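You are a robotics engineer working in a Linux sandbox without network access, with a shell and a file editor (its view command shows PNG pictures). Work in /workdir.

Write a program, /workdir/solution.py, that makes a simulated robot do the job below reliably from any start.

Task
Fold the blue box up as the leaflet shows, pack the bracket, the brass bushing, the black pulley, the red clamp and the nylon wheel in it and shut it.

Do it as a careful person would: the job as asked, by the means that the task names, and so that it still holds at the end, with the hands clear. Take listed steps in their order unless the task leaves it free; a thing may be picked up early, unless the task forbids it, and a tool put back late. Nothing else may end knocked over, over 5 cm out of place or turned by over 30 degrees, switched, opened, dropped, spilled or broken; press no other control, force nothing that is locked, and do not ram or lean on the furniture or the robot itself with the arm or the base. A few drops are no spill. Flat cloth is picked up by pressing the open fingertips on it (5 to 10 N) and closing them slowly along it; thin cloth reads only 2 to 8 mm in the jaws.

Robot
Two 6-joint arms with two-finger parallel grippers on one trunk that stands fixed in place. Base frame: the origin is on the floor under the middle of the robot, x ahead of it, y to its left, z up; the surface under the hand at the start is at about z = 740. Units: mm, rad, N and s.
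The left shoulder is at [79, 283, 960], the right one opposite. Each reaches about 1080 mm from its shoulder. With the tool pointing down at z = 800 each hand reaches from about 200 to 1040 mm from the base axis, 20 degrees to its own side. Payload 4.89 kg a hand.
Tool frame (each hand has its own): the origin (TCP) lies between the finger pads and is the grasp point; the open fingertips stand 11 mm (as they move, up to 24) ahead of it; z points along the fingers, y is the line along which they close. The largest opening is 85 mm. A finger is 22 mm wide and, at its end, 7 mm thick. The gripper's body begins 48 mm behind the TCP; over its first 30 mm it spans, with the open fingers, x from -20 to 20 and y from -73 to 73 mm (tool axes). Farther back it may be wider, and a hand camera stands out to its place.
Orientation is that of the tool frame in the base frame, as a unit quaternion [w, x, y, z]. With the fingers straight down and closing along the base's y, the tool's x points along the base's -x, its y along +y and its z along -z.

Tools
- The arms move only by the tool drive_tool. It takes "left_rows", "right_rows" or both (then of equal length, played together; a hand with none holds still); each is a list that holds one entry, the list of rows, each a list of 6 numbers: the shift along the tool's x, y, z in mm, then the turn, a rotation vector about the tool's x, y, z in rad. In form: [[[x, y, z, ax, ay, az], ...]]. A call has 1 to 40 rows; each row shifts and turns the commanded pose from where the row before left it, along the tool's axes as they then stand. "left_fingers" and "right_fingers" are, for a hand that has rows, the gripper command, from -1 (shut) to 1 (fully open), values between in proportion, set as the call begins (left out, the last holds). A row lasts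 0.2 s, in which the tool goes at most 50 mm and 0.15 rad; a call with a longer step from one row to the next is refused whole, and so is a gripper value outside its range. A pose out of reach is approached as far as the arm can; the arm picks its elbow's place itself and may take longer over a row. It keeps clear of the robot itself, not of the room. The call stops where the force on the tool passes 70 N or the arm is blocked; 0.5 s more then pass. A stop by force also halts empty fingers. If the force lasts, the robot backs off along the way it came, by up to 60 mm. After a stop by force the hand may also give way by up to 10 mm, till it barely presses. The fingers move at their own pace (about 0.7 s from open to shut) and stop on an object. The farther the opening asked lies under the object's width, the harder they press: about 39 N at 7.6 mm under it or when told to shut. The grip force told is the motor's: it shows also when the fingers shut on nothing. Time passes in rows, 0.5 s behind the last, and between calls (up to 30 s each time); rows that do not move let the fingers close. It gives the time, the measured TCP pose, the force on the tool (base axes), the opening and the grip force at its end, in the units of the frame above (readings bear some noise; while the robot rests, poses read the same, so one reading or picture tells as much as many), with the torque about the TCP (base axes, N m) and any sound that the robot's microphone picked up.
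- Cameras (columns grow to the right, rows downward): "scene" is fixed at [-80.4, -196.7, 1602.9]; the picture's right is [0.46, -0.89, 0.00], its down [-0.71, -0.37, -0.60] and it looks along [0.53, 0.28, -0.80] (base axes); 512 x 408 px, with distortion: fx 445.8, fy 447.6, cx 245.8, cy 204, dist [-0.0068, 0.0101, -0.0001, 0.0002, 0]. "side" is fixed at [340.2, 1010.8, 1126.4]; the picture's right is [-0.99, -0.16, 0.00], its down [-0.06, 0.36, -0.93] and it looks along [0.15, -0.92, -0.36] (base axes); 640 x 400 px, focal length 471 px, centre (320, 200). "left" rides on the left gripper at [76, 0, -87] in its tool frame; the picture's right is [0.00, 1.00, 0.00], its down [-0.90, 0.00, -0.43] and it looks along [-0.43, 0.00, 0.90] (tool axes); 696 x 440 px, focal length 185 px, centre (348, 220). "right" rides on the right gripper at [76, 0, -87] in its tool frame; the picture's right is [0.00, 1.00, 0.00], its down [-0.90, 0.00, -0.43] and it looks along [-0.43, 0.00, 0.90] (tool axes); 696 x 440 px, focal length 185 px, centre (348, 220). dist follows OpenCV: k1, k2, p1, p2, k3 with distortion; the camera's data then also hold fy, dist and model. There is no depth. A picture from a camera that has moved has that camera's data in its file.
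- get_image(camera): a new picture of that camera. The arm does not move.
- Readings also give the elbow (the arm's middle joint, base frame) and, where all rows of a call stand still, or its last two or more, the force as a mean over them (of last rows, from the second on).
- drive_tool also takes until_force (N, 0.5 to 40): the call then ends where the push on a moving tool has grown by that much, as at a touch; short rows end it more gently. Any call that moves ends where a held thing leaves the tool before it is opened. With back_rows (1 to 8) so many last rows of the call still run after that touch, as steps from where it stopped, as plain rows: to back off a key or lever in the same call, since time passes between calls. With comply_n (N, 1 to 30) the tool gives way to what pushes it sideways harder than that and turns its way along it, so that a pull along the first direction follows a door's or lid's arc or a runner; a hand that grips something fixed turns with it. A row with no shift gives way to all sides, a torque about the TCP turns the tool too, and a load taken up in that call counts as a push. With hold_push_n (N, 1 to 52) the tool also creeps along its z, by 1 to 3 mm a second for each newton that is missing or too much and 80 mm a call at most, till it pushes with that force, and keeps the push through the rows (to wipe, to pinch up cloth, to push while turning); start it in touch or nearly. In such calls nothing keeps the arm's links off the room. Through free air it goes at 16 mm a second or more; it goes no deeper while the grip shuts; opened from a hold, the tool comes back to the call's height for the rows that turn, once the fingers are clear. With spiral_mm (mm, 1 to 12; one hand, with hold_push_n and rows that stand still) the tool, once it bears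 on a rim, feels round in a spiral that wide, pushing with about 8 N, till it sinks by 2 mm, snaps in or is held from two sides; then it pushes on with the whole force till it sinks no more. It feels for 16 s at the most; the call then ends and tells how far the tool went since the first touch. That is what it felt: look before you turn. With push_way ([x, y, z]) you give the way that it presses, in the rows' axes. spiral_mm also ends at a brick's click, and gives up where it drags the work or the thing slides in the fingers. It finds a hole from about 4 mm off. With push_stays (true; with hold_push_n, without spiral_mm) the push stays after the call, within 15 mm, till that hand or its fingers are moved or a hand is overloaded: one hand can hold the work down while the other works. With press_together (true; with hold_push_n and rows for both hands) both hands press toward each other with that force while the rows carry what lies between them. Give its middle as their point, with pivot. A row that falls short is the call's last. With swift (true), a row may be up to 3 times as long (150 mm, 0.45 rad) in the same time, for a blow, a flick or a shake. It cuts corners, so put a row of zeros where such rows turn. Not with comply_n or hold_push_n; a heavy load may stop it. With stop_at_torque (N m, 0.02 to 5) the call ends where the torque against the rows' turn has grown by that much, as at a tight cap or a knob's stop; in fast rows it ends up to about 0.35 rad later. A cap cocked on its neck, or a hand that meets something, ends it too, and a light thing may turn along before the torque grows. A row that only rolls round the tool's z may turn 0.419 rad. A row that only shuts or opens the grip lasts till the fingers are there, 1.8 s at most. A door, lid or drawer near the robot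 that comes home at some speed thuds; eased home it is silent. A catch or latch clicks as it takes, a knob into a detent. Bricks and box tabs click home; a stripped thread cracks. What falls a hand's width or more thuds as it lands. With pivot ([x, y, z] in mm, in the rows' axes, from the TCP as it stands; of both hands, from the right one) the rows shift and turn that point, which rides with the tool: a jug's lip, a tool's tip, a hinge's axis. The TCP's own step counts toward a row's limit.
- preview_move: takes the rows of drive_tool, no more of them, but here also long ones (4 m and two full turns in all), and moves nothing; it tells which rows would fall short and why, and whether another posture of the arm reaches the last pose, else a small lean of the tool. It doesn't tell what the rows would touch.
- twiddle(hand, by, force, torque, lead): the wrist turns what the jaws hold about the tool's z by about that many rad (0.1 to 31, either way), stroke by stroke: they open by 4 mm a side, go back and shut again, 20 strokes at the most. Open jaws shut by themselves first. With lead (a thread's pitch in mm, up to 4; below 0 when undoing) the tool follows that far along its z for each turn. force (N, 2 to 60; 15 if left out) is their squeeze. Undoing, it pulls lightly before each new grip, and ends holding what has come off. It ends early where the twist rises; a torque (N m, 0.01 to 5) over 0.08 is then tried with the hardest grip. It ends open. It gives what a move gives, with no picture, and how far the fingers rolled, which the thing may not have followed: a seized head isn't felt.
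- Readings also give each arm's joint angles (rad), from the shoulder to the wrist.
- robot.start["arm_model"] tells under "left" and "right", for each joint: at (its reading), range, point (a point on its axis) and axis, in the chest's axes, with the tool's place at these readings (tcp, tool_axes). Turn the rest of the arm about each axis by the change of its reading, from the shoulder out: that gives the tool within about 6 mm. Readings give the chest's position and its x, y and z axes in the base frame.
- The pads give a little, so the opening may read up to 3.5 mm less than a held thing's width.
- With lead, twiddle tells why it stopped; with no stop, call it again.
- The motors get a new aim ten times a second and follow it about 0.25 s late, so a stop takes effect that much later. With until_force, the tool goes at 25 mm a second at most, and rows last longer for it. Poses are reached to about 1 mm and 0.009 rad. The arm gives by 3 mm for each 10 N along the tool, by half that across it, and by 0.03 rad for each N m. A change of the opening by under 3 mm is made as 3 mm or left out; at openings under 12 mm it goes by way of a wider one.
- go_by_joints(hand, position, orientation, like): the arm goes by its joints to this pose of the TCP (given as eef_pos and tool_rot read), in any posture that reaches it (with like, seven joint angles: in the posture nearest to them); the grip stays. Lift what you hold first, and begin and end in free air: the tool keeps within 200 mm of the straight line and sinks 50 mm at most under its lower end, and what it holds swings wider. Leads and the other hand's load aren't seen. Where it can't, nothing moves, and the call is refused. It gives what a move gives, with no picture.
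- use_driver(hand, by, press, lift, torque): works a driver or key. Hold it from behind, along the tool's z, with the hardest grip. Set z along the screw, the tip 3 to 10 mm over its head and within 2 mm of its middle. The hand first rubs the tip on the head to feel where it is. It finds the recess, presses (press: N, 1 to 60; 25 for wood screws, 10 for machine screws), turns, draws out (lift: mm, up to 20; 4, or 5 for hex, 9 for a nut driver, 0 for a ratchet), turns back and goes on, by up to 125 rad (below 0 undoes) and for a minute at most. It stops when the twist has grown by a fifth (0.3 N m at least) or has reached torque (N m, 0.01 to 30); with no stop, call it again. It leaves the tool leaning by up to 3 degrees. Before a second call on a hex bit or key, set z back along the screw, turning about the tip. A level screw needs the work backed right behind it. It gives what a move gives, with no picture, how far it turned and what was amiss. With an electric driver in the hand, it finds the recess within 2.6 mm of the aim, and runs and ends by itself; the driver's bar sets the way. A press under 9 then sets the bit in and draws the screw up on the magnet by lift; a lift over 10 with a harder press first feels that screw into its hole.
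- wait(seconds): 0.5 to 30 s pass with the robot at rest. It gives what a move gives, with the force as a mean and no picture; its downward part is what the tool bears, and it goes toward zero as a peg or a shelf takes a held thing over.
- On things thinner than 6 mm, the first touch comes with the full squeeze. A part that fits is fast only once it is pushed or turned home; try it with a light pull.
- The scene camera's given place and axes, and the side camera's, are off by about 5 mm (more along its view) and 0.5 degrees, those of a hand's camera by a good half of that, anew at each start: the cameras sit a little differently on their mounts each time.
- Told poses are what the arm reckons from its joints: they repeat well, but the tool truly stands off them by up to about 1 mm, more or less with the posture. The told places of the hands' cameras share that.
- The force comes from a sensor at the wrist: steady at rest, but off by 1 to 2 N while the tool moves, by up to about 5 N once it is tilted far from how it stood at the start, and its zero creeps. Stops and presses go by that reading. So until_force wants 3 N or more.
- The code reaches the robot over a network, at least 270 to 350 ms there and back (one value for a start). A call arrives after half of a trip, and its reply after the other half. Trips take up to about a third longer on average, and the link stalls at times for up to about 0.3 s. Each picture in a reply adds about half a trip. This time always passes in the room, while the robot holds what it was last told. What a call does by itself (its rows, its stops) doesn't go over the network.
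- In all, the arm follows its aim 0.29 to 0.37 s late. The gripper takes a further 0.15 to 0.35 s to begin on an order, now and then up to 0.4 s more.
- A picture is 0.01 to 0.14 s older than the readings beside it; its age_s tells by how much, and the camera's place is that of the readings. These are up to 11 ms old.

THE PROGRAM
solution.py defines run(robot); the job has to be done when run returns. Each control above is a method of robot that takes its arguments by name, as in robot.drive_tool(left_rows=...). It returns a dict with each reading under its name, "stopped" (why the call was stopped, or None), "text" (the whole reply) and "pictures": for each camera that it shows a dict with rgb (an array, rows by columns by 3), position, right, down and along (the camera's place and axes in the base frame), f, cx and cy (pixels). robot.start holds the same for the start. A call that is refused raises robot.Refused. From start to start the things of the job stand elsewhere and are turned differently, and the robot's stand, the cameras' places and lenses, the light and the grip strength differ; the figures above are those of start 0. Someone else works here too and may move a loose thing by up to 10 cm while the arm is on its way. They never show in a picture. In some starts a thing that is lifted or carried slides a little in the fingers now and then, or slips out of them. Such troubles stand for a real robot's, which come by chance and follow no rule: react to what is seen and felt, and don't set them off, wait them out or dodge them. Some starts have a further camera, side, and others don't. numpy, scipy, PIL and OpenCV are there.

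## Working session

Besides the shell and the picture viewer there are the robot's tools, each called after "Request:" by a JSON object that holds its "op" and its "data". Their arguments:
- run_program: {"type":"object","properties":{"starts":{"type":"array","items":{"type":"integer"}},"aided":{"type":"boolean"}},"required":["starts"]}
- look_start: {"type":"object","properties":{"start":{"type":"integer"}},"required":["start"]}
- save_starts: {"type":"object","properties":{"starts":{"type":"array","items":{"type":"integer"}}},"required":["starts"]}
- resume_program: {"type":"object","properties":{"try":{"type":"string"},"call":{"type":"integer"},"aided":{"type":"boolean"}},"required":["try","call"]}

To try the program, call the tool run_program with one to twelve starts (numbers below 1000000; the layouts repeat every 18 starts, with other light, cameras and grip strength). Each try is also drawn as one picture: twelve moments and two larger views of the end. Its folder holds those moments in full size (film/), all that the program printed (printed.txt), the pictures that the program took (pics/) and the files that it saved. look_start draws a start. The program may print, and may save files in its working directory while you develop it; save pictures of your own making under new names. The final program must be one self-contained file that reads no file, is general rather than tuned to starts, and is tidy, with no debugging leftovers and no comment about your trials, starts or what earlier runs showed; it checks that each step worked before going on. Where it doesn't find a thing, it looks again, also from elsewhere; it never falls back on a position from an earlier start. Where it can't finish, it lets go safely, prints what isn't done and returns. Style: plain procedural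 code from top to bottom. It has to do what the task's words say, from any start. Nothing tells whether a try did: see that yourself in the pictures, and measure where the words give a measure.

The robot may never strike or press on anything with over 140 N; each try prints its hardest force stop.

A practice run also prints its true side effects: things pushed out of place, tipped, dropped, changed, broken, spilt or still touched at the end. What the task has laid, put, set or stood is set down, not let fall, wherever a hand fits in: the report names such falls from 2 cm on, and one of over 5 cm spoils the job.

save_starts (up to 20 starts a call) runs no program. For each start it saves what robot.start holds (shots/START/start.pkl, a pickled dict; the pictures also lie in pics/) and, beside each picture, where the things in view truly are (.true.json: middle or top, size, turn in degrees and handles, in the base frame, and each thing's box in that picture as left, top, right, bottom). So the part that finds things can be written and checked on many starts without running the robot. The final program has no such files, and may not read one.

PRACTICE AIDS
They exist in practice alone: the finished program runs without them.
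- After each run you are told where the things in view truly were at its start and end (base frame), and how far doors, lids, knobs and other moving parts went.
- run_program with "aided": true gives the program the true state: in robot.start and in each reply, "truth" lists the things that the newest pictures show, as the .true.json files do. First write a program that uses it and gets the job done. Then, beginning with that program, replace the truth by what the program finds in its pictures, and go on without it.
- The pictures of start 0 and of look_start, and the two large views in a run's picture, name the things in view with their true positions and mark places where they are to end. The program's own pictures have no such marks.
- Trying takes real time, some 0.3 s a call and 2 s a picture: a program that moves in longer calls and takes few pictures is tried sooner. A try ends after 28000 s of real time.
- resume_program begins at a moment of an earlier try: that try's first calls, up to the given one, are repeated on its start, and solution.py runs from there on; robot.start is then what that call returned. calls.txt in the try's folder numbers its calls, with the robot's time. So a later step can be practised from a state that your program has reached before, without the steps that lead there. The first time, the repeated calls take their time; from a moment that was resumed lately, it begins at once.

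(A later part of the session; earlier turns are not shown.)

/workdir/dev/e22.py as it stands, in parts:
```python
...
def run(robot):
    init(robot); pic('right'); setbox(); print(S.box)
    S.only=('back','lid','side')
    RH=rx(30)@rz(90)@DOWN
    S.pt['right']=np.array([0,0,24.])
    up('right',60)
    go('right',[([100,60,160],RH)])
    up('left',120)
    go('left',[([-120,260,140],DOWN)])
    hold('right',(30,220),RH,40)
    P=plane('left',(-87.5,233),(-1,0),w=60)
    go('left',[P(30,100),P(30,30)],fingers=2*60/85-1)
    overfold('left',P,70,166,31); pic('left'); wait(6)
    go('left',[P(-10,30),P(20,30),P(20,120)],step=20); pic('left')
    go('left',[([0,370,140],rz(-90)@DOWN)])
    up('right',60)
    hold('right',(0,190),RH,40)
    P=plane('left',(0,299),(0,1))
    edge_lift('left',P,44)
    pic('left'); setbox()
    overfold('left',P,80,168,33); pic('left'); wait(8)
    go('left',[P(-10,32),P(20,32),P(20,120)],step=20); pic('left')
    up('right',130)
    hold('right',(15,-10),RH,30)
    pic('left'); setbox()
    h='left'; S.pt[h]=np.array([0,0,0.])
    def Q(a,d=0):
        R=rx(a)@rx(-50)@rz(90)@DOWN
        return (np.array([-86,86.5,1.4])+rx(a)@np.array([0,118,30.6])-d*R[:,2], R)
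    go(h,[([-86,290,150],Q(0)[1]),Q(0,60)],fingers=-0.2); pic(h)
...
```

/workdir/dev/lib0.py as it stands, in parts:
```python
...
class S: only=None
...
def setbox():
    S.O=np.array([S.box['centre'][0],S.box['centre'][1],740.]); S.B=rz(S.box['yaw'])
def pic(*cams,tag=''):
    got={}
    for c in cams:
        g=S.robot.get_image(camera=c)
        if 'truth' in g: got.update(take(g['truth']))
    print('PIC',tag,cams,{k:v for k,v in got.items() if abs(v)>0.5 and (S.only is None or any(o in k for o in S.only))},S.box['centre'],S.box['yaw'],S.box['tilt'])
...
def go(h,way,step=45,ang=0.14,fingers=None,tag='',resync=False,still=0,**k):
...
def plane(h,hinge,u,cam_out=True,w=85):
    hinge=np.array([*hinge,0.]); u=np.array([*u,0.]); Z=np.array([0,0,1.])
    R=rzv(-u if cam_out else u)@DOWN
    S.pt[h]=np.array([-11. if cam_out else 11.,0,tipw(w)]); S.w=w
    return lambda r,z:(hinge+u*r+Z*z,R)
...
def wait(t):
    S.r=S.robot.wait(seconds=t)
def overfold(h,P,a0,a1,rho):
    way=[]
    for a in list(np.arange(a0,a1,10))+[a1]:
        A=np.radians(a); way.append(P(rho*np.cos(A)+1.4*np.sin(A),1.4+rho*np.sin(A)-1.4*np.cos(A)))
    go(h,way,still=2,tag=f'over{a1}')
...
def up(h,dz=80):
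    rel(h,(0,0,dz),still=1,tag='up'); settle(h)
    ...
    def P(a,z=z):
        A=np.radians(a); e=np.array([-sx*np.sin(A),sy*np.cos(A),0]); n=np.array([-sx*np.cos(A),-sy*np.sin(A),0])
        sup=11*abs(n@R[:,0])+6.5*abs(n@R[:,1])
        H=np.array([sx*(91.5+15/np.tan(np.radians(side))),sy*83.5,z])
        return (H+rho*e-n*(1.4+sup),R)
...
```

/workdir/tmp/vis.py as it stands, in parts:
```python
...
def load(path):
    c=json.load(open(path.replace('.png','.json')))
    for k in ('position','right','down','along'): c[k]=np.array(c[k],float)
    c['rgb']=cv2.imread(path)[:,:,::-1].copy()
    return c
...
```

View /workdir/start0/pics/000_scene.png

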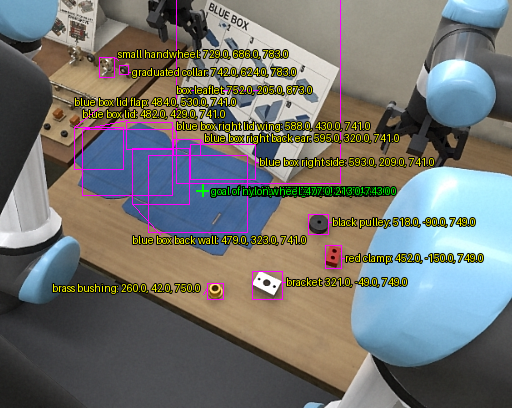

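```bash
cd /workdir; python - <<'E'
import json
t=json.load(open('shots/1/pics/000_scene.true.json'))
t=t['things'] if isinstance(t,dict) else t
for x in t:
    if 'box' in x['name']: print(json.dumps(x)[:420])
E
cat runs/030_start1/printed.txt | cut -c1-220; ls runs/030_start1 runs/030_start1/pics | head -40
```

```text
{"name": "blue box", "centre": [433.0, 171.0, 741.0], "size": [183.0, 173.0, 3.0], "yaw": 1.0, "tilt": 0, "foot_top_z": [740.0, 743.0], "box": [174, 166, 308, 269]}
{"name": "blue box inside", "top": [433.0, 172.0, 743.0], "size": [156.0, 136.0], "yaw": 1.0}
{"name": "box leaflet", "centre": [723.0, 253.0, 873.0], "size": [420.0, 193.0, 265.0], "yaw": -78.0, "tilt": 0, "foot_top_z": [740.0, 1005.0], "box": [-21, -10, 212, 247]}
{"name": "blue box right side", "centre": [549.0, 173.0, 741.0], "moves": "turns", "axis": [0.02, -1.0, 0.0], "pivot": [525.0, 172.0, 741.0], "now": 0.0, "shut_open": [90.0, 0.0], "box": [158, 155, 237, 212]}
{"name": "blue box right front ear", "centre": [551.0, 60.0, 741.0], "handles": [[547.0, 37.0, 741.0]], "moves": "turns", "axis": [-1.0, -0.02, 0.0], "pivot": [551.0, 89.0, 741.0], "now": -0.0, "shut_open": [90.0, 0.0], "box": [222, 145, 257, 166]}
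{"name": "blue box front wall", "centre": [435.0, 59.0, 741.0], "moves": "turns", "axis": [-1.0, -0.02, 0.0], "pivot": [434.0, 84.0, 741.0], "now": -0.0, "shut_open": [90.0, 0.0], "box": [239, 155, 325, 215]}
{"name": "blue box right back ear", "centre": [547.0, 283.0, 741.0], "handles": [[543.0, 304.0, 741.0]], "moves": "turns", "axis": [1.0, 0.02, 0.0], "pivot": [549.0, 256.0, 741.0], "now": 0.0, "shut_open": [90.0, 0.0], "box": [140, 198, 174, 227]}
{"name": "blue box wall top", "centre": [435.0, 32.0, 741.0], "moves": "turns", "axis": [-1.0, -0.02, 0.0], "pivot": [435.0, 35.0, 741.0], "now": -0.0, "shut_open": [90.0, 0.0], "box": [257, 154, 325, 201]}
{"name": "blue box inner wall", "centre": [436.0, 4.0, 741.0], "handles": [[436.0, -12.0, 741.0]], "moves": "turns", "axis": [-1.0, -0.02, 0.0], "pivot": [435.0, 28.0, 741.0], "now": 0.0, "shut_open": [90.0, 0.0], "box": [259, 144, 339, 199]}
{"name": "blue box back wall", "centre": [431.0, 282.0, 741.0], "moves": "turns", "axis": [1.0, 0.02, 0.0], "pivot": [432.0, 257.0, 741.0], "now": -0.0, "shut_open": [90.0, 0.0], "box": [153, 212, 243, 287]}
PIC  ('right',) {'wall top': 88.7, 'lid flap': 99.4, 'inner wall': 90.5, 'front wall': 89.4, 'lid': 89.0, 'right lid wing': 103.2, 'left lid wing': 89.6, 'left side': 90.0, 'right side': 89.1} [484.0, 52.0, 741.0] 1.0 0
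{'name': 'blue box', 'centre': [484.0, 52.0, 741.0], 'size': [183.0, 173.0, 3.0], 'yaw': 1.0, 'tilt': 0, 'foot_top_z': [740.0, 743.0]}
 634.5 press      left  tip [ -2.2 -59.3  45.9] F [0.3 0.7 0.5] None {}
PIC  ('right',) {'lid flap': 99.4, 'lid': 92.0, 'right lid wing': 103.2, 'left lid wing': 89.6, 'left side': 90.0, 'right side': 89.5} [484.0, 52.0, 741.0] 1.0 0
 637.2 press      left  tip [ -2.1 -59.4  45.4] F [-1.1  1.7  6.7] None {}
PIC  ('right',) {'lid flap': 99.6, 'lid': 92.0, 'right lid wing': 103.2, 'left lid wing': 89.6, 'left side': 90.0, 'right side': 89.5} [484.0, 52.0, 741.0] 1.0 0
 639.9 press      left  tip [ -2.2 -59.3  45.1] F [-3.1  3.2 15.7] None {}
PIC  ('right',) {'lid flap': 100.0, 'lid': 92.0, 'right lid wing': 103.2, 'left lid wing': 89.6, 'left side': 90.0, 'right side': 89.5} [484.0, 52.0, 741.0] 1.0 0
 653.0            left  tip [ -2.4 -59.   46.6] err [-0.3  0.3 -6.5] rot [-0.2  0.2 -0. ] F [0.1 0.5 0.1] w 0.0  
PIC  ('right',) {'lid flap': 99.4, 'lid': 91.9, 'left lid wing': 89.6, 'right lid wing': 103.2, 'left side': 90.0, 'right side': 89.6} [484.0, 52.0, 741.0] 1.0 0
 655.2            left  tip [ -2.5 -58.9  54.2] err [-0.4  0.4 -6.9] rot [-0.2  0.2 -0. ] F [ 0.4  0.9 -0.4] w 0.0  
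PIC  ('right',) {'lid flap': 99.4, 'lid': 89.4, 'left lid wing': 89.6, 'right lid wing': 103.2, 'left side': 90.0, 'right side': 89.6} [484.0, 52.0, 741.0] 1.0 0
 657.4            left  tip [ -2.5 -59.   64.5] err [-0.4  0.3 -6.6] rot [-0.2  0.2 -0. ] F [ 0.9  0.9 -0.4] w 0.0  
PIC  ('right',) {'lid flap': 99.4, 'lid': 87.5, 'right lid wing': 103.2, 'left lid wing': 89.6, 'left side': 90.0, 'right side': 89.5} [484.0, 52.0, 741.0] 1.0 0
 660.2            left  tip [ -2.  -59.3  84.4] err [ 0.1 -0.  -6.7] rot [-0.2  0.2 -0. ] F [ 0.7  0.2 -0.3] w 0.0  
PIC  ('right',) {'lid flap': 99.4, 'lid': 81.9, 'right lid wing': 103.2, 'left lid wing': 89.6, 'left side': 90.0, 'right side': 89.5} [484.0, 52.0, 741.0] 1.0 0
 663.6            left  tip [ -2.  -59.2 124.2] err [ 0.1  0.1 -6.9] rot [-0.2  0.2 -0. ] F [ 0.6  0.4 -0.1] w 0.0  
PIC  ('right',) {'lid flap': 99.4, 'lid': 69.1, 'right lid wing': 103.2, 'left lid wing': 89.6, 'left side': 90.0, 'right side': 89.5} [484.0, 52.0, 741.0] 1.0 0
PIC  ('right',) {'lid flap': 99.3, 'lid': 69.1, 'right lid wing': 103.2, 'left lid wing': 89.6, 'left side': 90.0, 'right side': 89.5} [484.0, 52.0, 741.0] 1.0 0
runs/030_start1:
calls.txt
film
film.png
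pics
printed.txt
solution.py

runs/030_start1/pics:
349_right.json
349_right.png
351_right.json
351_right.png
353_right.json
353_right.png
355_right.json
355_right.png
359_right.json
359_right.png
361_right.json
361_right.png
363_right.json
363_right.png
365_right.json
365_right.png
367_right.json
367_right.png
369_right.json
369_right.png
```

```bash
cd /workdir; cat runs/029_start1/printed.txt | cut -c1-220; echo; cat runs/031_start1/printed.txt | cut -c1-220; echo; cat runs/032_start1/printed.txt | cut -c1-220
```

```text
PIC  ('right',) {'wall top': 88.7, 'right side': 89.1, 'inner wall': 90.4, 'front wall': 89.4, 'right back ear': 91.2, 'left side': 90.1, 'lid flap': 99.6, 'back wall': 40.6, 'left back ear': 93.6} [483.0, 55.0, 741.0] 1
{'name': 'blue box', 'centre': [483.0, 55.0, 741.0], 'size': [183.0, 173.0, 3.0], 'yaw': 1.0, 'tilt': 0, 'foot_top_z': [740.0, 743.0]}
 586.1            right tip [ 91.1 -35.4  57.3] err [-0.9 -0.4  0.4] rot [0.  0.1 0.4] F [-1.8 -1.7 -1.6] w 0.0  
 588.3 press      right tip [ 91.8 -34.9  49.9] F [-3.6 -1.9  9.4] None {}
 591.7            left  tip [ -1.3 299.3 200.3] err [-1.2 -0.7  0.3] rot [ 0.2  0.1 -0.1] F [ 0.4 -0.  -0.4] w 0.0  
PIC  ('left',) {'right side': 89.1, 'lid flap': 99.6, 'back wall': 40.5, 'right lid wing': 103.3} [483.0, 55.0, 741.0] 1.0 0
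 596.4            left  tip [ -1.4  86.  189.5] err [-1.3 -0.6  0.5] rot [ 0.1  0.1 -0.1] F [ 0.3  1.2 -1.5] w 0.0  
PIC  ('left', 'right') {'lid flap': 99.6, 'right side': 89.1, 'lid': 7.8, 'right lid wing': 103.3, 'left lid wing': 89.6} [484.0, 52.0, 741.0] 1.0 0
 599.6            left  tip [ -2.   -1.1 158.1] err [-1.9 -0.   0.6] rot [ 0.1  0.1 -0.1] F [ 0.6  1.2 -0.1] w 0.0  
PIC  ('left', 'right') {'lid flap': 99.6, 'right lid wing': 103.3, 'right side': 89.1, 'lid': 44.5, 'left lid wing': 89.6} [484.0, 52.0, 741.0] 1.0 0
 602.2            left  tip [ -1.9 -10.6 149.7] err [-1.8 -0.6  0.2] rot [ 0.2  0.1 -0.1] F [0.3 1.6 0.1] w 0.0  
PIC  ('left', 'right') {'lid flap': 99.6, 'right lid wing': 103.3, 'right side': 89.1, 'lid': 49.2, 'left lid wing': 89.6} [484.0, 52.0, 741.0] 1.0 0
 604.6            right tip [  91.7 -105.1   85.7] err [-0.1 -0.1 -4.1] rot [-0.1  0.1 -0.1] F [-2.1 -1.4 -2.2] w 0.0  
 610.2            right tip [   0.  -200.2   91.1] err [ 0.  -0.2  1.1] rot [-0.   0.1  0.3] F [-1.5 -1.5 -1.5] w 85.2  
PIC  ('left', 'right') {'lid flap': 99.6, 'lid': 49.2, 'right lid wing': 103.3, 'left lid wing': 89.6, 'left side': 90.0, 'right side': 89.1} [484.0, 52.0, 741.0] 1.0 0
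 613.3            left  tip [ -1.  -25.4 131.3] err [-0.8  0.3  0.1] rot [ 0.2  0.1 -0.1] F [ 0.7  0.9 -0.2] w 0.0  
PIC  ('left', 'right') {'lid flap': 99.5, 'lid': 58.1, 'right lid wing': 103.3, 'left lid wing': 89.6, 'left side': 90.0, 'right side': 89.1} [484.0, 52.0, 741.0] 1.0 0
 616.5            left  tip [ -1.1 -37.6 111.1] err [-1.   0.4  0.6] rot [ 0.1  0.1 -0.1] F [0.6 1.1 0.5] w 0.0  
PIC  ('left', 'right') {'lid flap': 99.5, 'lid': 66.9, 'right lid wing': 103.3, 'left lid wing': 89.6, 'left side': 90.0, 'right side': 89.1} [484.0, 52.0, 741.0] 1.0 0
 619.2            left  tip [ -1.4 -43.4  97.6] err [-1.2  0.1  0.4] rot [ 0.2  0.1 -0.2] F [0.6 0.9 0.2] w 0.0  
PIC  ('left', 'right') {'lid flap': 99.5, 'lid': 72.3, 'right lid wing': 103.3, 'left lid wing': 89.6, 'left side': 90.0, 'right side': 89.1} [484.0, 52.0, 741.0] 1.0 0
 621.8            left  tip [ -1.3 -46.1  88.6] err [-1.2  0.3  0.6] rot [ 0.2  0.1 -0.1] F [0.2 1.  0.1] w 0.0  
PIC  ('left', 'right') {'lid flap': 99.5, 'lid': 75.7, 'right lid wing': 103.3, 'left lid wing': 89.6, 'left side': 90.0, 'right side': 89.1} [484.0, 52.0, 741.0] 1.0 0
 624.4            left  tip [ -1.1 -48.5  79.4] err [-1.   0.2  0.8] rot [ 0.2  0.  -0.1] F [ 0.2  0.5 -0.1] w 0.0  
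PIC  ('left', 'right') {'lid flap': 99.5, 'lid': 79.3, 'right lid wing': 103.3, 'left lid wing': 89.6, 'left side': 90.0, 'right side': 89.1} [484.0, 52.0, 741.0] 1.0 0
 626.9            left  tip [ -1.6 -49.6  69.5] err [-1.5  0.6  0.4] rot [ 0.2  0.1 -0.1] F [0.2 0.5 0. ] w 0.0  
PIC  ('left', 'right') {'lid flap': 99.5, 'lid': 82.9, 'right lid wing': 103.2, 'left lid wing': 89.6, 'left side': 90.0, 'right side': 89.1} [484.0, 52.0, 741.0] 1.0 0
 629.4            left  tip [ -2.  -50.8  59.9] err [-1.9  0.5  0.4] rot [ 0.2  0.  -0.1] F [0.8 0.2 0.1] w 0.0  
PIC  ('left', 'right') {'lid flap': 99.4, 'lid': 86.5, 'left lid wing': 89.6, 'right lid wing': 103.2, 'left side': 90.0, 'right side': 89.1} [484.0, 52.0, 741.0] 1.0 0
 631.9            left  tip [ -1.4 -51.3  53.1] err [-1.3  0.2  0.8] rot [ 0.2  0.1 -0.1] F [0.1 0.7 0.4] w 0.0  
PIC  ('left', 'right') {'lid flap': 99.4, 'lid': 88.9, 'right lid wing': 103.2, 'left lid wing': 89.6, 'left side': 90.0, 'right side': 89.1} [484.0, 52.0, 741.0] 1.0 0

PIC  ('right',) {'wall top': 88.7, 'right side': 89.1, 'inner wall': 90.4, 'front wall': 89.4, 'right back ear': 91.2, 'left side': 90.1, 'lid flap': 99.6, 'back wall': 40.6, 'left back ear': 93.6} [483.0, 55.0, 741.0] 1
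{'name': 'blue box', 'centre': [483.0, 55.0, 741.0], 'size': [183.0, 173.0, 3.0], 'yaw': 1.0, 'tilt': 0, 'foot_top_z': [740.0, 743.0]}
 586.5            right tip [ 92.1 -35.7  57.4] err [ 0.1 -0.5  0.5] rot [0.  0.4 0.1] F [-1.6 -1.9 -1.5] w 0.0  
 588.7 press      right tip [ 92.1 -35.2  49.8] F [-3.1 -2.2  8.9] None {}
 592.3            left  tip [ -1.3 179.5 198.5] err [-1.3  0.2  0.5] rot [ 0.1 -0.3  0.1] F [-3.3  2.9 -1.9] w 34.0  
PIC  ('left',) {'lid flap': 99.6, 'right lid wing': 103.3, 'left lid wing': 89.6} [483.0, 55.0, 741.0] 1.0 0
 594.1            left  tip [ -1.4 217.8 166.1] err [-1.4  0.4  0.5] rot [ 0.1 -0.1  0.1] F [-3.2  2.1 -1.9] w 34.0  
 596.7            left  tip [ -1.4 217.3 165.9] err [-1.4 -0.1  0.3] rot [ 0.5 -0.2  0.2] F [-3.2 -0.3 -2. ] w 2.8  
 599.4            left  tip [ -0.7 236.9 178.6] err [-0.7 -0.1  0.4] rot [-0.  -0.1  0.3] F [-0.8 -1.6 -3. ] w 2.8  
PIC  ('left',) {'lid flap': 65.0, 'lid': -0.6, 'right lid wing': 103.3, 'left lid wing': 89.6} [483.0, 55.0, 741.0] 1.0 0
 605.9            left  tip [ -0.6 224.2 173.6] err [-0.6 -0.3  1.4] rot [ 0.3 -0.3  0.2] F [-3.2  0.8 -2.3] w 2.8  
 608.5            left  tip [ -1.4 224.9 173.3] err [-1.4  0.3  1.1] rot [ 0.1  0.1 -0.1] F [-2.6  2.  -1.2] w 30.0  
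 609.8            left  tip [ -1.3 190.  221.6] err [-1.3  0.3  0.6] rot [ 0.1 -0.  -0.1] F [-2.3  2.3 -1.7] w 30.0  
PIC  ('left',) {'lid flap': 84.7, 'lid': -0.6, 'left lid wing': 89.6, 'right lid wing': 103.3} [483.0, 56.0, 741.0] 1.0 0
 613.9            left  tip [ -1.  299.8 231. ] err [-1.1 -0.1  1. ] rot [-0.2 -0.2  0.2] F [ 0.6  0.1 -0.3] w 0.0  
PIC  ('left',) {'lid flap': 84.7, 'back wall': 41.1, 'lid': -0.6} [483.0, 56.0, 741.0] 1.0 0
 618.7            left  tip [ -1.4  86.9 189.8] err [-1.5  0.4  0.8] rot [-0.2 -0.   0.1] F [ 0.7  1.2 -0.3] w 0.0  
 620.9            left  tip [ -1.6  -0.9 158.6] err [-1.7  0.3  1.1] rot [-0.2 -0.   0.1] F [0.6 1.1 0.1] w 0.0  
PIC  ('left', 'right') {'lid flap': 84.7, 'right lid wing': 103.3, 'lid': 45.1, 'left lid wing': 89.6} [483.0, 55.0, 741.0] 1.0 0
 623.5            right tip [  91.7 -125.3   76. ] err [-0.5 -0.  -3.8] rot [0.1 0.2 0.3] F [-2.1 -1.7 -1.8] w 0.0  
 625.3            right tip [   0.2 -124.9   80.8] err [0.2 0.1 0.9] rot [-0.1  0.3  0.1] F [-1.8 -2.6 -1.7] w 0.0  
 628.9            left  tip [ -1.1 -39.3 109.6] err [-1.2 -0.3  1.3] rot [-0.2 -0.   0.1] F [0.8 1.4 0.3] w 0.0  
PIC  ('left', 'right') {'lid flap': 84.7, 'lid': 66.9, 'right lid wing': 103.2, 'left lid wing': 89.6} [484.0, 46.0, 741.0] -3.0 0
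 632.2            right tip [ -0.1 -72.2  76.3] err [-0.1 -0.1  0.4] rot [-0.1  0.3  0.1] F [-2.4 -3.3 -1.6] w 0.0  
PIC  ('right',) {'lid flap': 116.2, 'lid': 66.9, 'right lid wing': 103.2, 'left lid wing': 89.6} [484.0, 46.0, 741.0] -3.0 0
 635.1            left  tip [ -1.  -47.1  85.5] err [-1.   0.6  2.2] rot [-0.1  0.1  0.1] F [-0.2  3.   4.6] w 0.0  
PIC  ('right',) {'lid flap': 145.5, 'lid': 76.4, 'right lid wing': 103.2, 'left lid wing': 89.6} [484.0, 46.0, 741.0] -3.0 0
 637.3            right tip [  -0.  -125.2   79.8] err [-0.  -0.2 -0.1] rot [-0.1  0.3  0.1] F [-2.  -1.9 -2.1] w 0.0  
PIC  ('right',) {'lid flap': 99.5, 'lid': 77.0, 'right lid wing': 103.2, 'left lid wing': 89.6} [484.0, 46.0, 741.0] -3.0 0
 643.4            right tip [  -0.  -200.8   90.4] err [-0.  -0.8  0.4] rot [ 0.1 -0.4  0.2] F [-1.5 -1.3 -1.9] w 85.2  
PIC  ('right',) {'lid flap': 99.5, 'lid': 77.0, 'right lid wing': 103.2, 'left lid wing': 89.6} [484.0, 46.0, 741.0] -3.0 0
 645.7            left  tip [ -1.  -50.6  70.2] err [-1.1 -0.3  1.1] rot [-0.2 -0.   0.1] F [0.6 0.7 0.4] w 0.0  
PIC  ('right',) {'lid flap': 99.5, 'lid': 82.4, 'right lid wing': 103.2, 'left lid wing': 89.6} [484.0, 46.0, 741.0] -3.0 0
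 648.1            left  tip [ -1.6 -51.6  53.3] err [-1.7 -0.1  1. ] rot [-0.2 -0.   0.1] F [1.1 0.4 0.5] w 0.0  
PIC  ('right',) {'lid flap': 99.4, 'lid': 88.8, 'right lid wing': 103.2, 'left lid wing': 89.6} [484.0, 46.0, 741.0] -3.0 0
 651.2 press      left  tip [ -1.6 -51.5  45.5] F [-1.2  0.8  8.6] None {}
PIC  ('right',) {'lid flap': 99.6, 'lid': 92.0, 'right lid wing': 103.2, 'left lid wing': 89.6} [484.0, 46.0, 741.0] -3.0 0
 654.3 press      left  tip [ -1.5 -51.4  45.4] F [-2.6  1.6 13.6] None {}
PIC  ('right',) {'lid flap': 100.1, 'lid': 92.0, 'right lid wing': 103.2, 'left lid wing': 89.6} [484.0, 46.0, 741.0] -3.0 0
 656.8            left  tip [ -1.5 -51.5  51. ] err [ 0.1  0.1 -6.3] rot [0.2 0.  0.1] F [ 0.6  0.4 -0.2] w 0.0  
PIC  ('right',) {'lid flap': 99.4, 'lid': 90.1, 'right lid wing': 103.2, 'left lid wing': 89.6} [484.0, 46.0, 741.0] -3.0 0
 659.0            left  tip [ -1.6 -51.7  61.1] err [ 0.1 -0.1 -6.2] rot [ 0.2 -0.1  0.1] F [ 0.6  0.5 -0.8] w 0.0  
PIC  ('right',) {'lid flap': 99.4, 'lid': 87.5, 'right lid wing': 103.2, 'left lid wing': 89.6} [484.0, 46.0, 741.0] -3.0 0
 662.1            left  tip [ -1.2 -51.9  90.7] err [ 0.5 -0.3 -6.6] rot [ 0.2 -0.1  0.1] F [ 0.6  0.6 -0.4] w 0.0  
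PIC  ('right',) {'lid flap': 99.4, 'lid': 79.7, 'right lid wing': 103.2, 'left lid wing': 89.6} [484.0, 46.0, 741.0] -3.0 0
PIC  ('right',) {'lid flap': 99.4, 'lid': 79.7, 'right lid wing': 103.2, 'left lid wing': 89.6} [484.0, 46.0, 741.0] -3.0 0

PIC  ('right',) {'lid flap': 84.7, 'wall top': 88.7, 'lid': 66.9, 'front wall': 89.4, 'inner wall': 90.5, 'right lid wing': 103.2, 'left lid wing': 89.6, 'right side': 89.1, 'left side': 90.0} [484.0, 46.0, 741.0] -3.0 0
{'name': 'blue box', 'centre': [484.0, 46.0, 741.0], 'size': [183.0, 173.0, 3.0], 'yaw': -3.0, 'tilt': 0, 'foot_top_z': [740.0, 743.0]}
[ -0.  -30.1 109.3] 130.44720960277985
 631.1            right tip [  -0.1 -110.    89.9] err [-0.  -0.1 -0.2] rot [-0.1 -0.3 -0.2] F [-1.3 -1.1 -2. ] w 0.0  
PIC  ('right',) {'lid flap': 84.7, 'lid': 66.9, 'right lid wing': 103.2, 'left lid wing': 89.6} [484.0, 46.0, 741.0] -3.0 0
 633.6            right tip [ -0.2 -71.5  91.5] err [-0.1 -1.4 -0.3] rot [-0.1 -0.8  0.1] F [-0.9 -7.1 -1.6] w 0.0  
PIC  ('right',) {'lid flap': 96.5, 'lid': 66.9, 'right lid wing': 103.2, 'left lid wing': 89.6} [484.0, 46.0, 741.0] -3.0 0
 635.9            left  tip [  1.5 -34.4 103.6] err [1.7 1.2 5. ] rot [ 0.4 -2.  -0.2] F [ 2.7  8.  10.5] w 0.0  
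 637.4            right tip [ -0.7 -73.   84.3] err [-0.9 -1.8 -2.2] rot [ 0.4 -1.3 -0.1] F [-3.9 -7.6 -6.5] w 0.0  
PIC  ('right',) {'lid flap': 97.9, 'lid': 70.2, 'right lid wing': 103.2, 'left lid wing': 89.6} [484.0, 46.0, 741.0] -3.0 0
 639.3            left  tip [  1.7 -35.7  98.6] err [1.9 1.5 4.3] rot [ 0.4 -2.  -0.3] F [ 2.3  8.  10.4] w 0.0  
 640.9            right tip [ -0.5 -73.7  79.6] err [-0.6 -1.3 -1.4] rot [ 0.4 -1.3 -0.1] F [-3.9 -8.5 -5.1] w 0.0  
PIC  ('right',) {'lid flap': 97.9, 'lid': 72.1, 'right lid wing': 103.2, 'left lid wing': 89.6} [484.0, 47.0, 741.0] -3.0 0
 642.7            left  tip [  1.6 -36.8  93.8] err [1.9 1.9 3.7] rot [ 0.5 -1.9 -0.3] F [2.2 9.2 8.1] w 0.0  
 644.3            right tip [ -0.5 -75.2  74.7] err [-0.6 -1.9 -0.7] rot [ 0.4 -1.5  0. ] F [-3.3 -8.7 -3.4] w 0.0  
PIC  ('right',) {'lid flap': 97.8, 'lid': 74.0, 'right lid wing': 103.2, 'left lid wing': 89.6} [484.0, 47.0, 741.0] -3.0 0
 646.2            left  tip [  1.6 -38.3  89. ] err [1.9 1.7 3.3] rot [ 0.5 -1.9 -0.2] F [1.8 9.2 7.1] w 0.0  
 647.7            right tip [ -0.3 -76.2  69.8] err [-0.5 -2.2 -0.1] rot [ 0.4 -1.6 -0.1] F [-3.4 -8.9 -3.2] w 0.0  
PIC  ('right',) {'lid flap': 97.8, 'lid': 76.0, 'right lid wing': 103.2, 'left lid wing': 89.6} [484.0, 47.0, 741.0] -3.0 0
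 649.6            left  tip [  1.6 -39.   83.8] err [1.9 2.  2.5] rot [ 0.4 -1.8 -0.3] F [2.7 9.9 6.2] w 0.0  
 651.2            right tip [ -0.  -76.4  64.2] err [-0.2 -1.9 -0.1] rot [ 0.4 -1.7  0. ] F [-3.7 -9.8 -1.5] w 0.0  
PIC  ('right',) {'lid flap': 97.8, 'lid': 77.9, 'right lid wing': 103.2, 'left lid wing': 89.6} [484.0, 47.0, 741.0] -3.0 0
 653.5            right tip [  -0.4 -125.2   79.8] err [-0.4 -0.2 -0.3] rot [ 0.2 -0.3  0. ] F [-1.4 -0.7 -1.6] w 0.0  
PIC  ('right',) {'lid flap': 97.8, 'lid': 78.1, 'right lid wing': 103.2, 'left lid wing': 89.6} [484.0, 47.0, 741.0] -3.0 0
 655.8            left  tip [  0.1 -42.6  68.6] err [0.2 0.2 0.4] rot [ 0.3 -0.  -0.1] F [0.3 0.5 0.4] w 0.0  
PIC  ('right',) {'lid flap': 97.8, 'lid': 83.1, 'right lid wing': 103.2, 'left lid wing': 89.6} [484.0, 47.0, 741.0] -3.0 0
 658.2            left  tip [ -0.4 -43.5  52.3] err [-0.3  0.5  0. ] rot [ 0.2 -0.  -0.1] F [0.5 1.  0. ] w 0.0  
PIC  ('right',) {'lid flap': 97.8, 'lid': 89.3, 'right lid wing': 103.2, 'left lid wing': 89.6} [484.0, 47.0, 741.0] -3.0 0
 661.2 press      left  tip [ -0.8 -43.7  45.7] F [-0.7  0.8  7.4] None {}
PIC  ('right',) {'lid flap': 98.0, 'lid': 91.9, 'right lid wing': 103.2, 'left lid wing': 89.6} [484.0, 47.0, 741.0] -3.0 0
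 664.3 press      left  tip [ -0.7 -43.8  45.5] F [-2.2  1.8 13.5] None {}
PIC  ('right',) {'lid flap': 98.4, 'lid': 91.9, 'right lid wing': 103.2, 'left lid wing': 89.6} [484.0, 47.0, 741.0] -3.0 0
 666.9            left  tip [ -0.6 -43.5  51.4] err [ 0.1  0.3 -6.1] rot [ 0.2  0.3 -0.1] F [ 0.2  0.8 -1.1] w 0.0  
PIC  ('right',) {'lid flap': 98.5, 'lid': 89.9, 'right lid wing': 103.2, 'left lid wing': 89.6} [484.0, 47.0, 741.0] -3.0 0
 669.1            left  tip [ -0.5 -43.5  61.1] err [ 0.2  0.3 -6.3] rot [ 0.1  0.2 -0.1] F [ 0.9  0.4 -0.5] w 0.0  
PIC  ('right',) {'lid flap': 98.5, 'lid': 87.5, 'right lid wing': 103.2, 'left lid wing': 89.6} [484.0, 47.0, 741.0] -3.0 0
 672.1            left  tip [  0.2 -43.3  90.9] err [ 0.9  0.4 -6.6] rot [ 0.2  0.3 -0.1] F [ 0.5  0.3 -0.6] w 0.0  
PIC  ('right',) {'lid flap': 98.5, 'lid': 79.7, 'right lid wing': 103.2, 'left lid wing': 89.6} [484.0, 47.0, 741.0] -3.0 0
PIC  ('right',) {'lid flap': 98.5, 'lid': 79.7, 'right lid wing': 103.2, 'left lid wing': 89.6} [484.0, 47.0, 741.0] -3.0 0
```

```bash
cd /workdir; cut -c1-150 runs/028_start1/printed.txt | head -40; sed -n 150,200p runs/028_start1/calls.txt | cut -c1-120
```

```text
PIC  ('right',) {'left lid wing': 76.7, 'right lid wing': 103.5, 'left back ear': 93.7, 'right back ear': 91.3, 'right side': 89.1} [480.0, 54.0, 742.
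{'name': 'blue box', 'centre': [480.0, 54.0, 742.0], 'size': [183.0, 173.0, 3.0], 'yaw': 1.0, 'tilt': 0, 'foot_top_z': [740.0, 743.0]}
 382.7 up         right tip [110.5 235.  117.4] err [-0.1 -0.2 -0.1] rot [-0. -0.  0.] F [ 0.3 -0.5 -0.4] w 60.4  
 386.0            right tip [100.4  60.4 159.8] err [ 0.4  0.5 -0.2] rot [ 0.2  0.1 -0.1] F [-1.3 -0.8 -1.4] w 60.4  
 387.8 up         left  tip [-29.8 228.9 115.4] err [  0.3  -1.8 -11.8] rot [ 0.2  0.4 -0.1] F [ 2.7 -0.6 -1. ] w 0.0  
 391.1            left  tip [-119.1  260.5  139.7] err [ 0.8  0.4 -0.3] rot [-0.2 -0.1  0.3] F [0.7 0.6 0.2] w 0.0  
 394.5            right tip [ 29.6 219.5  19. ] err [-0.4 -0.4 -0.8] rot [-0.   0.3 -0.1] F [-1.  -1.  -0.9] w 0.0  
 395.9            right tip [ 29.6 219.5   8.6] err [-0.4 -0.4 -1.2] rot [-0.   0.3 -0.1] F [-1.2 -1.1 -0.8] w 0.0  
 398.0 press      right tip [ 29.6 219.7   7.5] F [-9.9 -8.1 40.8] None {}
 399.8            left  tip [-117.8  233.6   30.6] err [-0.3  0.6  0.6] rot [0.  0.  0.1] F [0.9 0.8 0.5] w 60.0  
 403.4 over166    left  tip [-57.1 232.6  12.2] err [ 0.5 -0.4  1.9] rot [ 0.  -0.3  0.1] F [-0.  -0.9  4.1] w 60.0  
PIC  ('left',) {'left lid wing': 161.6, 'right lid wing': 103.4, 'right back ear': 91.3, 'left back ear': 93.6, 'right side': 89.1} [480.0, 54.0, 742.
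 414.3            left  tip [-107.   232.6  119.8] err [ 0.4 -0.4 -0.2] rot [ 0.  -0.1  0.1] F [ 0.2  0.9 -0.2] w 60.0  
PIC  ('left',) {'right lid wing': 103.4, 'left lid wing': 96.2, 'right back ear': 91.3, 'left back ear': 93.6, 'right side': 89.1} [480.0, 54.0, 742.0
 418.2            left  tip [  0.6 369.5 140.6] err [ 0.6 -0.6  0.6] rot [ 0.1  0.1 -0.1] F [ 0.2  0.6 -0.4] w 60.0  
 419.7 up         right tip [ 29.4 219.1  45.8] err [ -0.1  -0.2 -21.4] rot [-0.1  0.3 -0.2] F [-0.7 -1.  -1.7] w 0.0  
 421.7            right tip [  0.2 190.4  20.4] err [0.2 0.5 0.7] rot [-0.1  0.3 -0.2] F [-1.1 -1.3 -0.9] w 0.0  
 423.1            right tip [  0.2 190.5  10.2] err [0.2 0.6 0.5] rot [-0.1  0.3 -0.2] F [-1.1 -1.1 -1. ] w 0.0  
 425.2 press      right tip [  0.3 190.5   7.5] F [-9.1 -7.6 39.4] None {}
 426.6            left  tip [  0.1 347.5  91. ] err [ 0.2 -0.5  1. ] rot [0.1 0.1 0.4] F [0.7 0.5 0. ] w 84.8  
 427.9            left  tip [  0.8 348.2   2.6] err [0.9 0.1 0.6] rot [0.1 0.1 0.4] F [ 0.1 -0.   0.1] w 84.8  
 430.3 touch      left  tip [  0.7 348.4  -0.5] F [0.7 1.  3.8] None []
 432.9 lift1      left  tip [  0.9 334.7  20.4] err [0.9 5.  1.8] rot [-0.   0.8  0.2] F [-0.5 18.5  5. ] w 85.2  
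 436.4 lift2      left  tip [  0.7 317.4  32. ] err [0.7 1.1 0. ] rot [-0.1  0.2  0.2] F [ 0.8  4.7 -0.2] w 84.8  
PIC  ('left',) {'lid flap': 65.1, 'right lid wing': 103.4, 'left lid wing': 96.2, 'right back ear': 91.2, 'left back ear': 93.6, 'left side': 90.1, 'r
 440.3 over168    left  tip [  0.8 267.   10.3] err [0.9 0.  0.7] rot [-0.1  0.1  0.4] F [0.8 1.1 2.7] w 85.2  
PIC  ('left',) {'lid flap': 166.2, 'right lid wing': 103.4, 'left lid wing': 96.2, 'right back ear': 91.2, 'left back ear': 93.6, 'left side': 90.1, '
 452.4            left  tip [  0.1 319.1 120.2] err [0.2 0.  0.2] rot [-0.2  0.1  0.4] F [ 0.   0.2 -0.1] w 84.8  
PIC  ('left',) {'right lid wing': 103.4, 'left lid wing': 96.2, 'right back ear': 91.2, 'lid flap': 99.6, 'left back ear': 93.6, 'left side': 90.1, 'r
 454.6 up         right tip [ -0.9 189.3 117.3] err [ -0.1   0.  -20.1] rot [-0.2  0.1 -0.1] F [-1.2 -1.3 -2. ] w 0.0  
 457.1            right tip [ 15.2 -10.1  19.9] err [ 0.3 -0.1  0.1] rot [-0.2  0.1 -0.1] F [-1.2 -0.9 -0.7] w 0.0  
 458.5            right tip [ 15.2 -10.2  10.2] err [ 0.3 -0.2  0.4] rot [-0.2  0.1 -0.1] F [-1.2 -1.  -0.9] w 0.0  
 460.7 press      right tip [15.4 -9.9  7.6] F [-8.9 -2.4 30.4] None {}
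PIC  ('left',) {'right side': 89.1, 'left side': 90.1, 'lid flap': 99.6, 'right back ear': 91.2, 'left back ear': 93.6} [481.0, 55.0, 741.0] 1.0 0
 467.3            left  tip [-85.9 251.   70.2] err [ 0.1  0.6 -0.4] rot [-0.   0.2  0.2] F [ 3.4 -0.7 -1.3] w 34.0  
PIC  ('left',) {'left lid wing': 96.2, 'right side': 89.1, 'lid flap': 99.6, 'left side': 90.1} [481.0, 55.0, 741.0] 1.0 0
 469.2            left  tip [-85.7 204.8  31.1] err [ 0.3  0.3 -0.9] rot [-0.1 -0.1  0.2] F [ 3.4 -0.3 -1.5] w 34.0  
 471.8            left  tip [-85.9 205.3  31.4] err [ 0.1  0.8 -0.6] rot [-0.3 -0.3  0.1] F [ 2.8 -0.4 -1.4] w 2.8  
 476.6            left  tip [-86.   56.3 119.6] err [-0.   0.4  0.2] rot [ 0.1 -0.8  0.1] F [-3.8  4.7  4.8] w 2.8  
PIC  ('left',) {'left lid wing': 90.1, 'right side': 89.1, 'left back ear': 93.6, 'left side': 90.1} [482.0, 55.0, 741.0] 1.0 0
150 311.6 s drive_tool
151 311.9 s get_image
152 322.9 s wait
153 325.1 s drive_tool
154 325.4 s get_image
155 346.4 s wait
156 346.7 s get_image
157 348.4 s drive_tool
158 351.6 s drive_tool
159 351.9 s get_image
160 377.9 s wait
161 378.3 s get_image
162 380.6 s drive_tool
163 380.9 s get_image
164 382.7 s drive_tool
165 386.0 s drive_tool
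166 387.8 s drive_tool
167 391.1 s drive_tool
168 394.5 s drive_tool
169 395.9 s drive_tool
170 398.0 s drive_tool
171 399.8 s drive_tool
172 403.4 s drive_tool
173 403.7 s get_image
174 410.7 s wait
175 414.3 s drive_tool
176 414.7 s get_image
177 418.2 s drive_tool
178 419.7 s drive_tool
179 421.7 s drive_tool
180 423.1 s drive_tool
181 425.2 s drive_tool
182 426.6 s drive_tool
183 427.9 s drive_tool
184 430.3 s drive_tool
185 432.9 s drive_tool
186 436.4 s drive_tool
187 436.8 s get_image
188 440.3 s drive_tool
189 440.6 s get_image
190 449.6 s wait
191 452.4 s drive_tool
192 452.7 s get_image
193 454.6 s drive_tool
194 457.1 s drive_tool
195 458.5 s drive_tool
196 460.7 s drive_tool
197 461.0 s get_image
198 467.3 s drive_tool
199 467.7 s get_image
200 469.2 s drive_tool
```

View /workdir/tmp/map0.png

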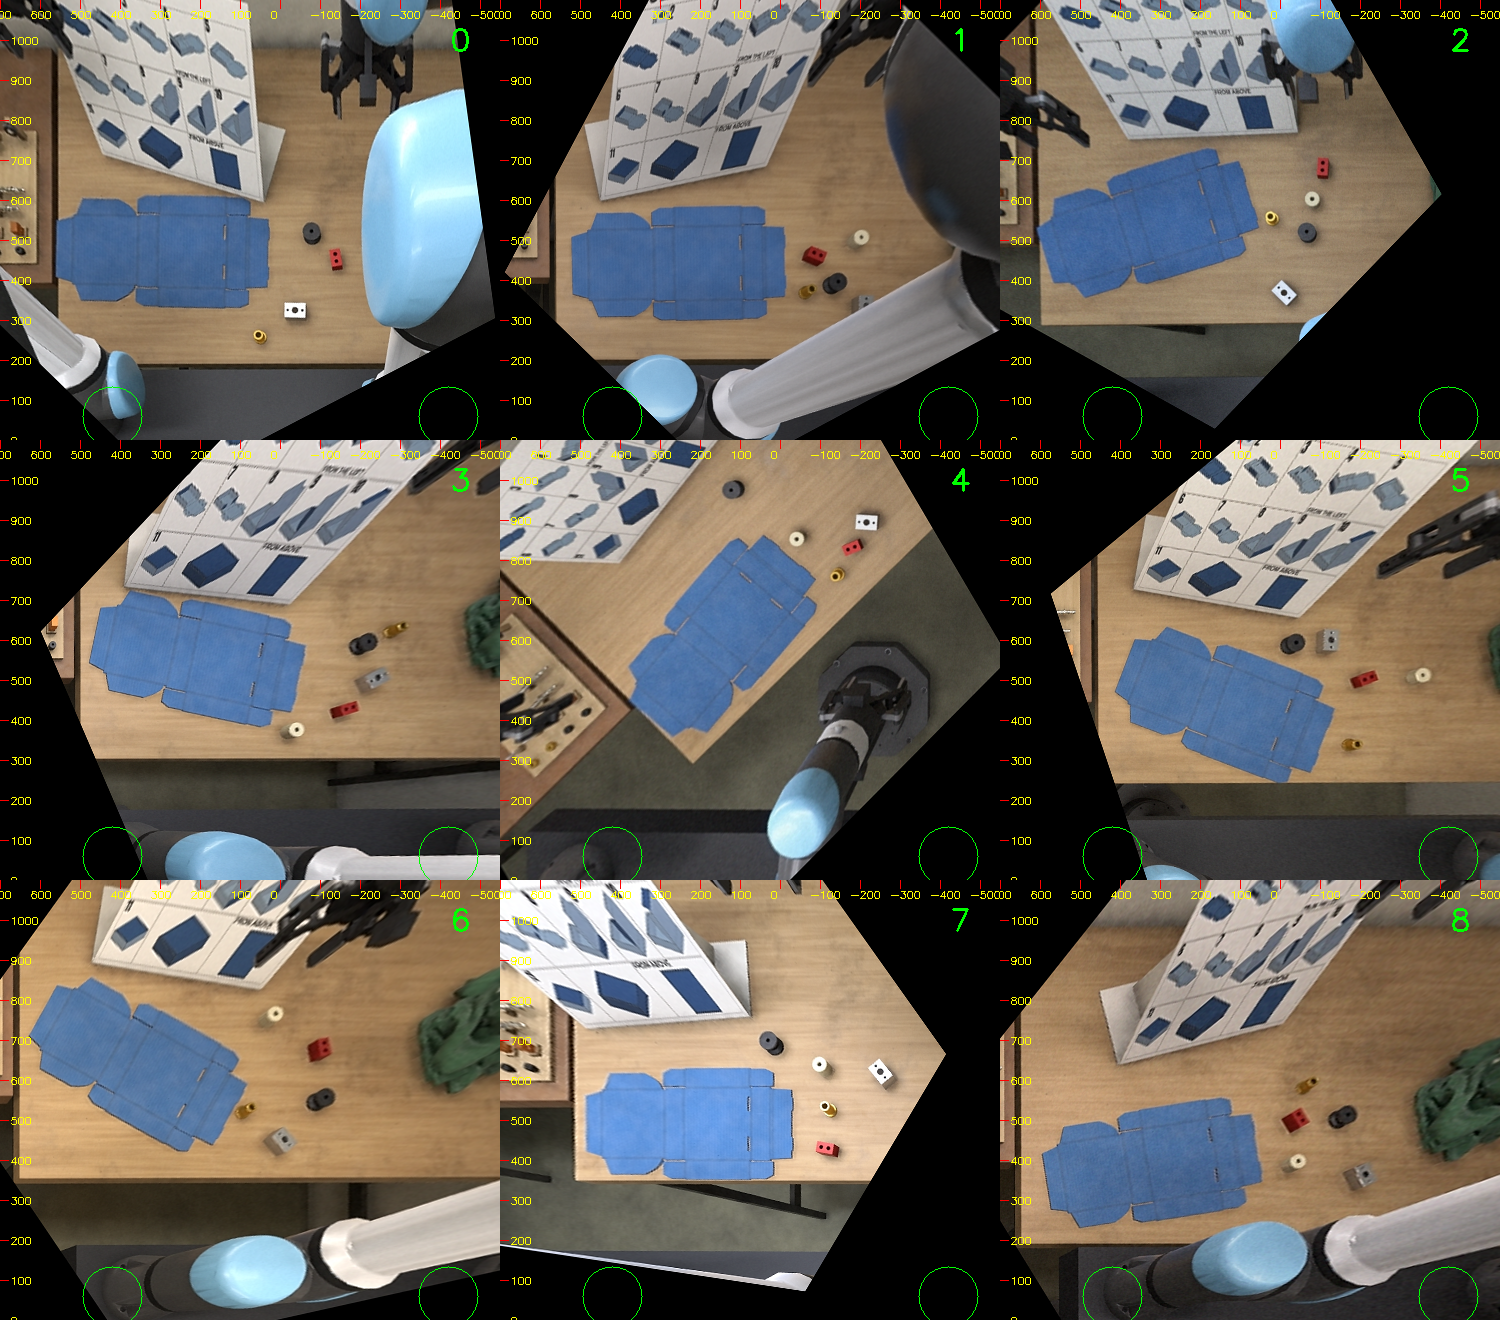

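View /workdir/tmp/map1.png

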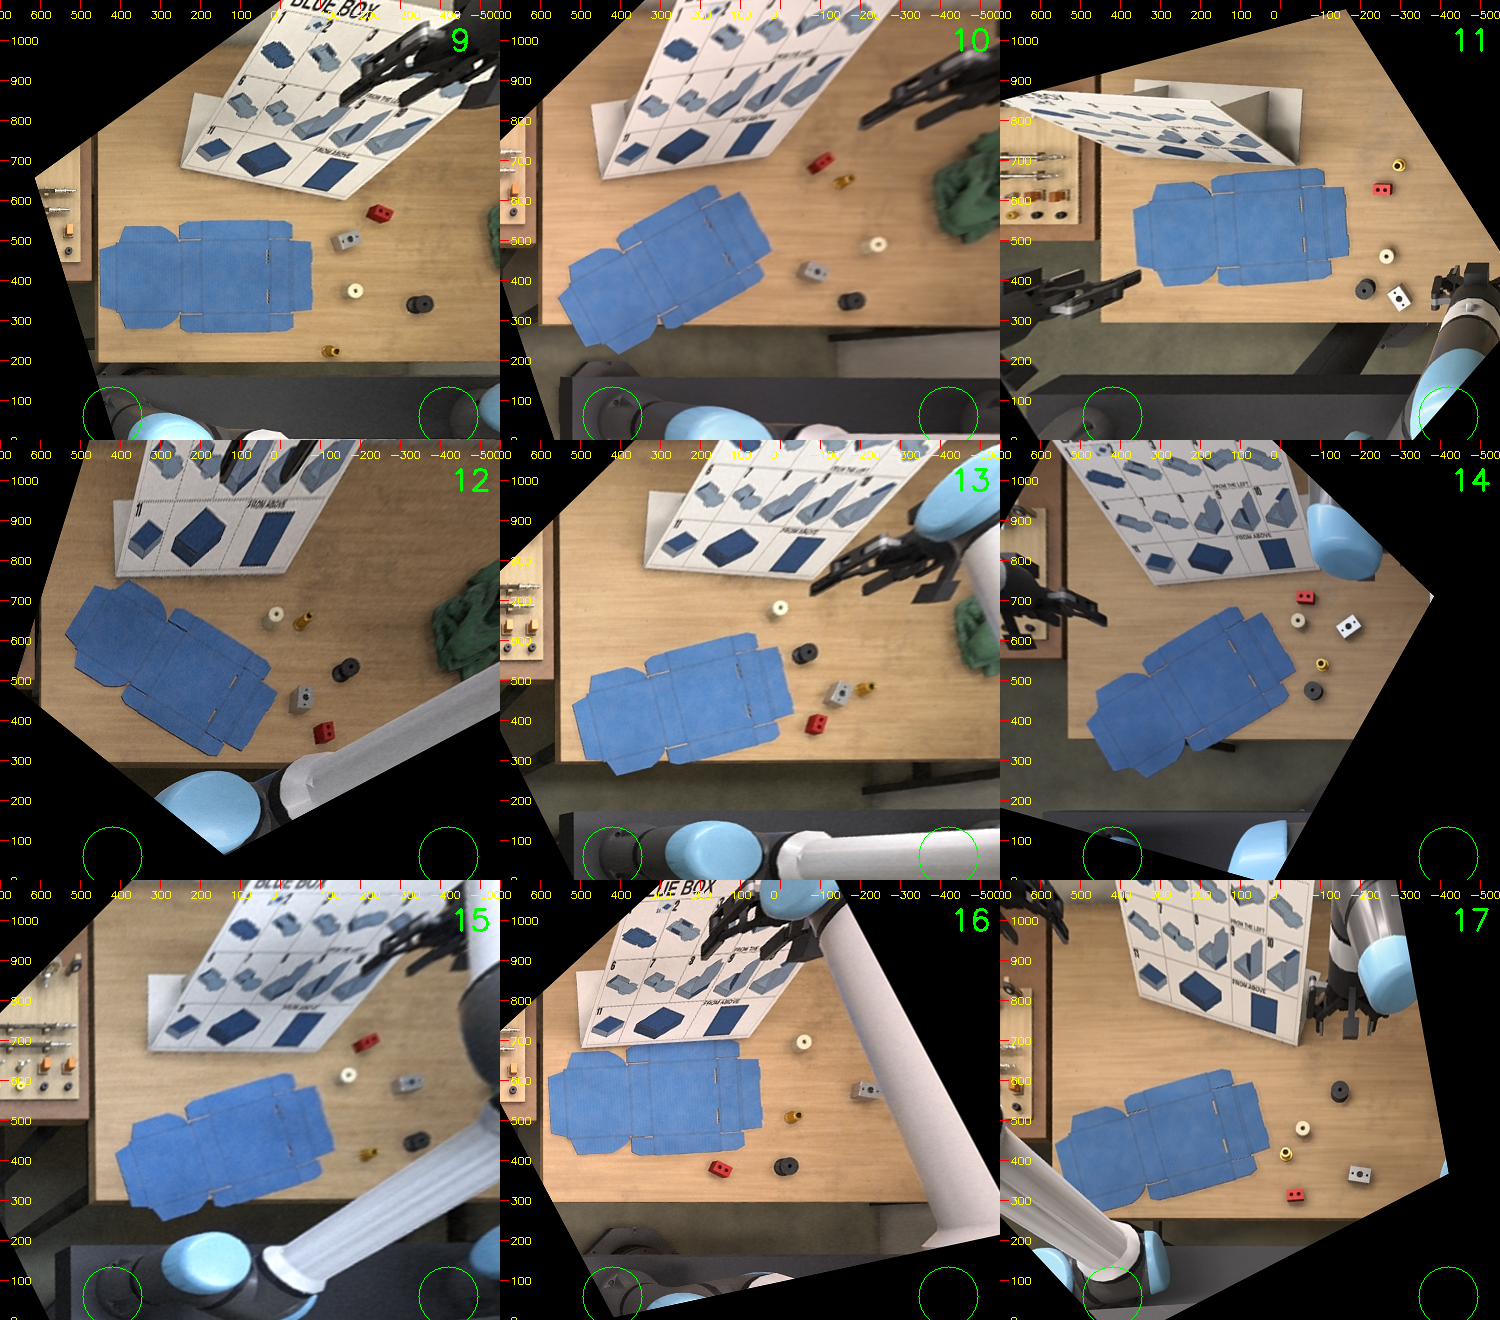

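```bash
cd /workdir; python - <<'E'
s=open('dev/e22.py').read()
a=s.index("    S.pt['right']=np.array([0,0,24.])\n    up('right',60)")
b=s.index("    pic('left'); setbox()\n    overfold('left',P,80,168")
s=s[:a]+"    P=plane('left',(0,299),(0,1))\n"+s[b:]
s=s.replace("overfold('left',P,80,168,33); pic('left'); wait(8)","overfold('left',P,80,125,33); pic('left')")
s=s.replace("go('left',[P(-10,32),P(20,32),P(20,120)],step=20)","go('left',[P(-5,32),P(25,32),P(25,120)],step=20)")
open('dev/e27.py','w').write(s)
E
cat dev/lib0.py dev/e27.py > solution.py; head -20 dev/e27.py
```

```text
def things():
    return {x['name']:x for x in S.truth}
def wgo(h,way,**k):
    O,B=S.O,S.B; S.O=np.array([0,0,740.]); S.B=np.eye(3); go(h,way,**k); S.O,S.B=O,B
def run(robot):
    init(robot); pic('right'); setbox(); print(S.box)
    S.only=('back','lid','side')
    RH=rx(30)@rz(90)@DOWN
    P=plane('left',(0,299),(0,1))
    pic('left'); setbox()
    overfold('left',P,80,125,33); pic('left')
    go('left',[P(-5,32),P(25,32),P(25,120)],step=20); pic('left')
    up('right',130)
    hold('right',(15,-10),RH,30)
    pic('left'); setbox()
    h='left'; S.pt[h]=np.array([0,0,0.])
    def Q(a,d=0):
        R=rx(a)@rx(-50)@rz(90)@DOWN
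        return (np.array([-86,86.5,1.4])+rx(a)@np.array([0,118,30.6])-d*R[:,2], R)
    go(h,[([-86,290,150],Q(0)[1]),Q(0,60)],fingers=-0.2); pic(h)
```

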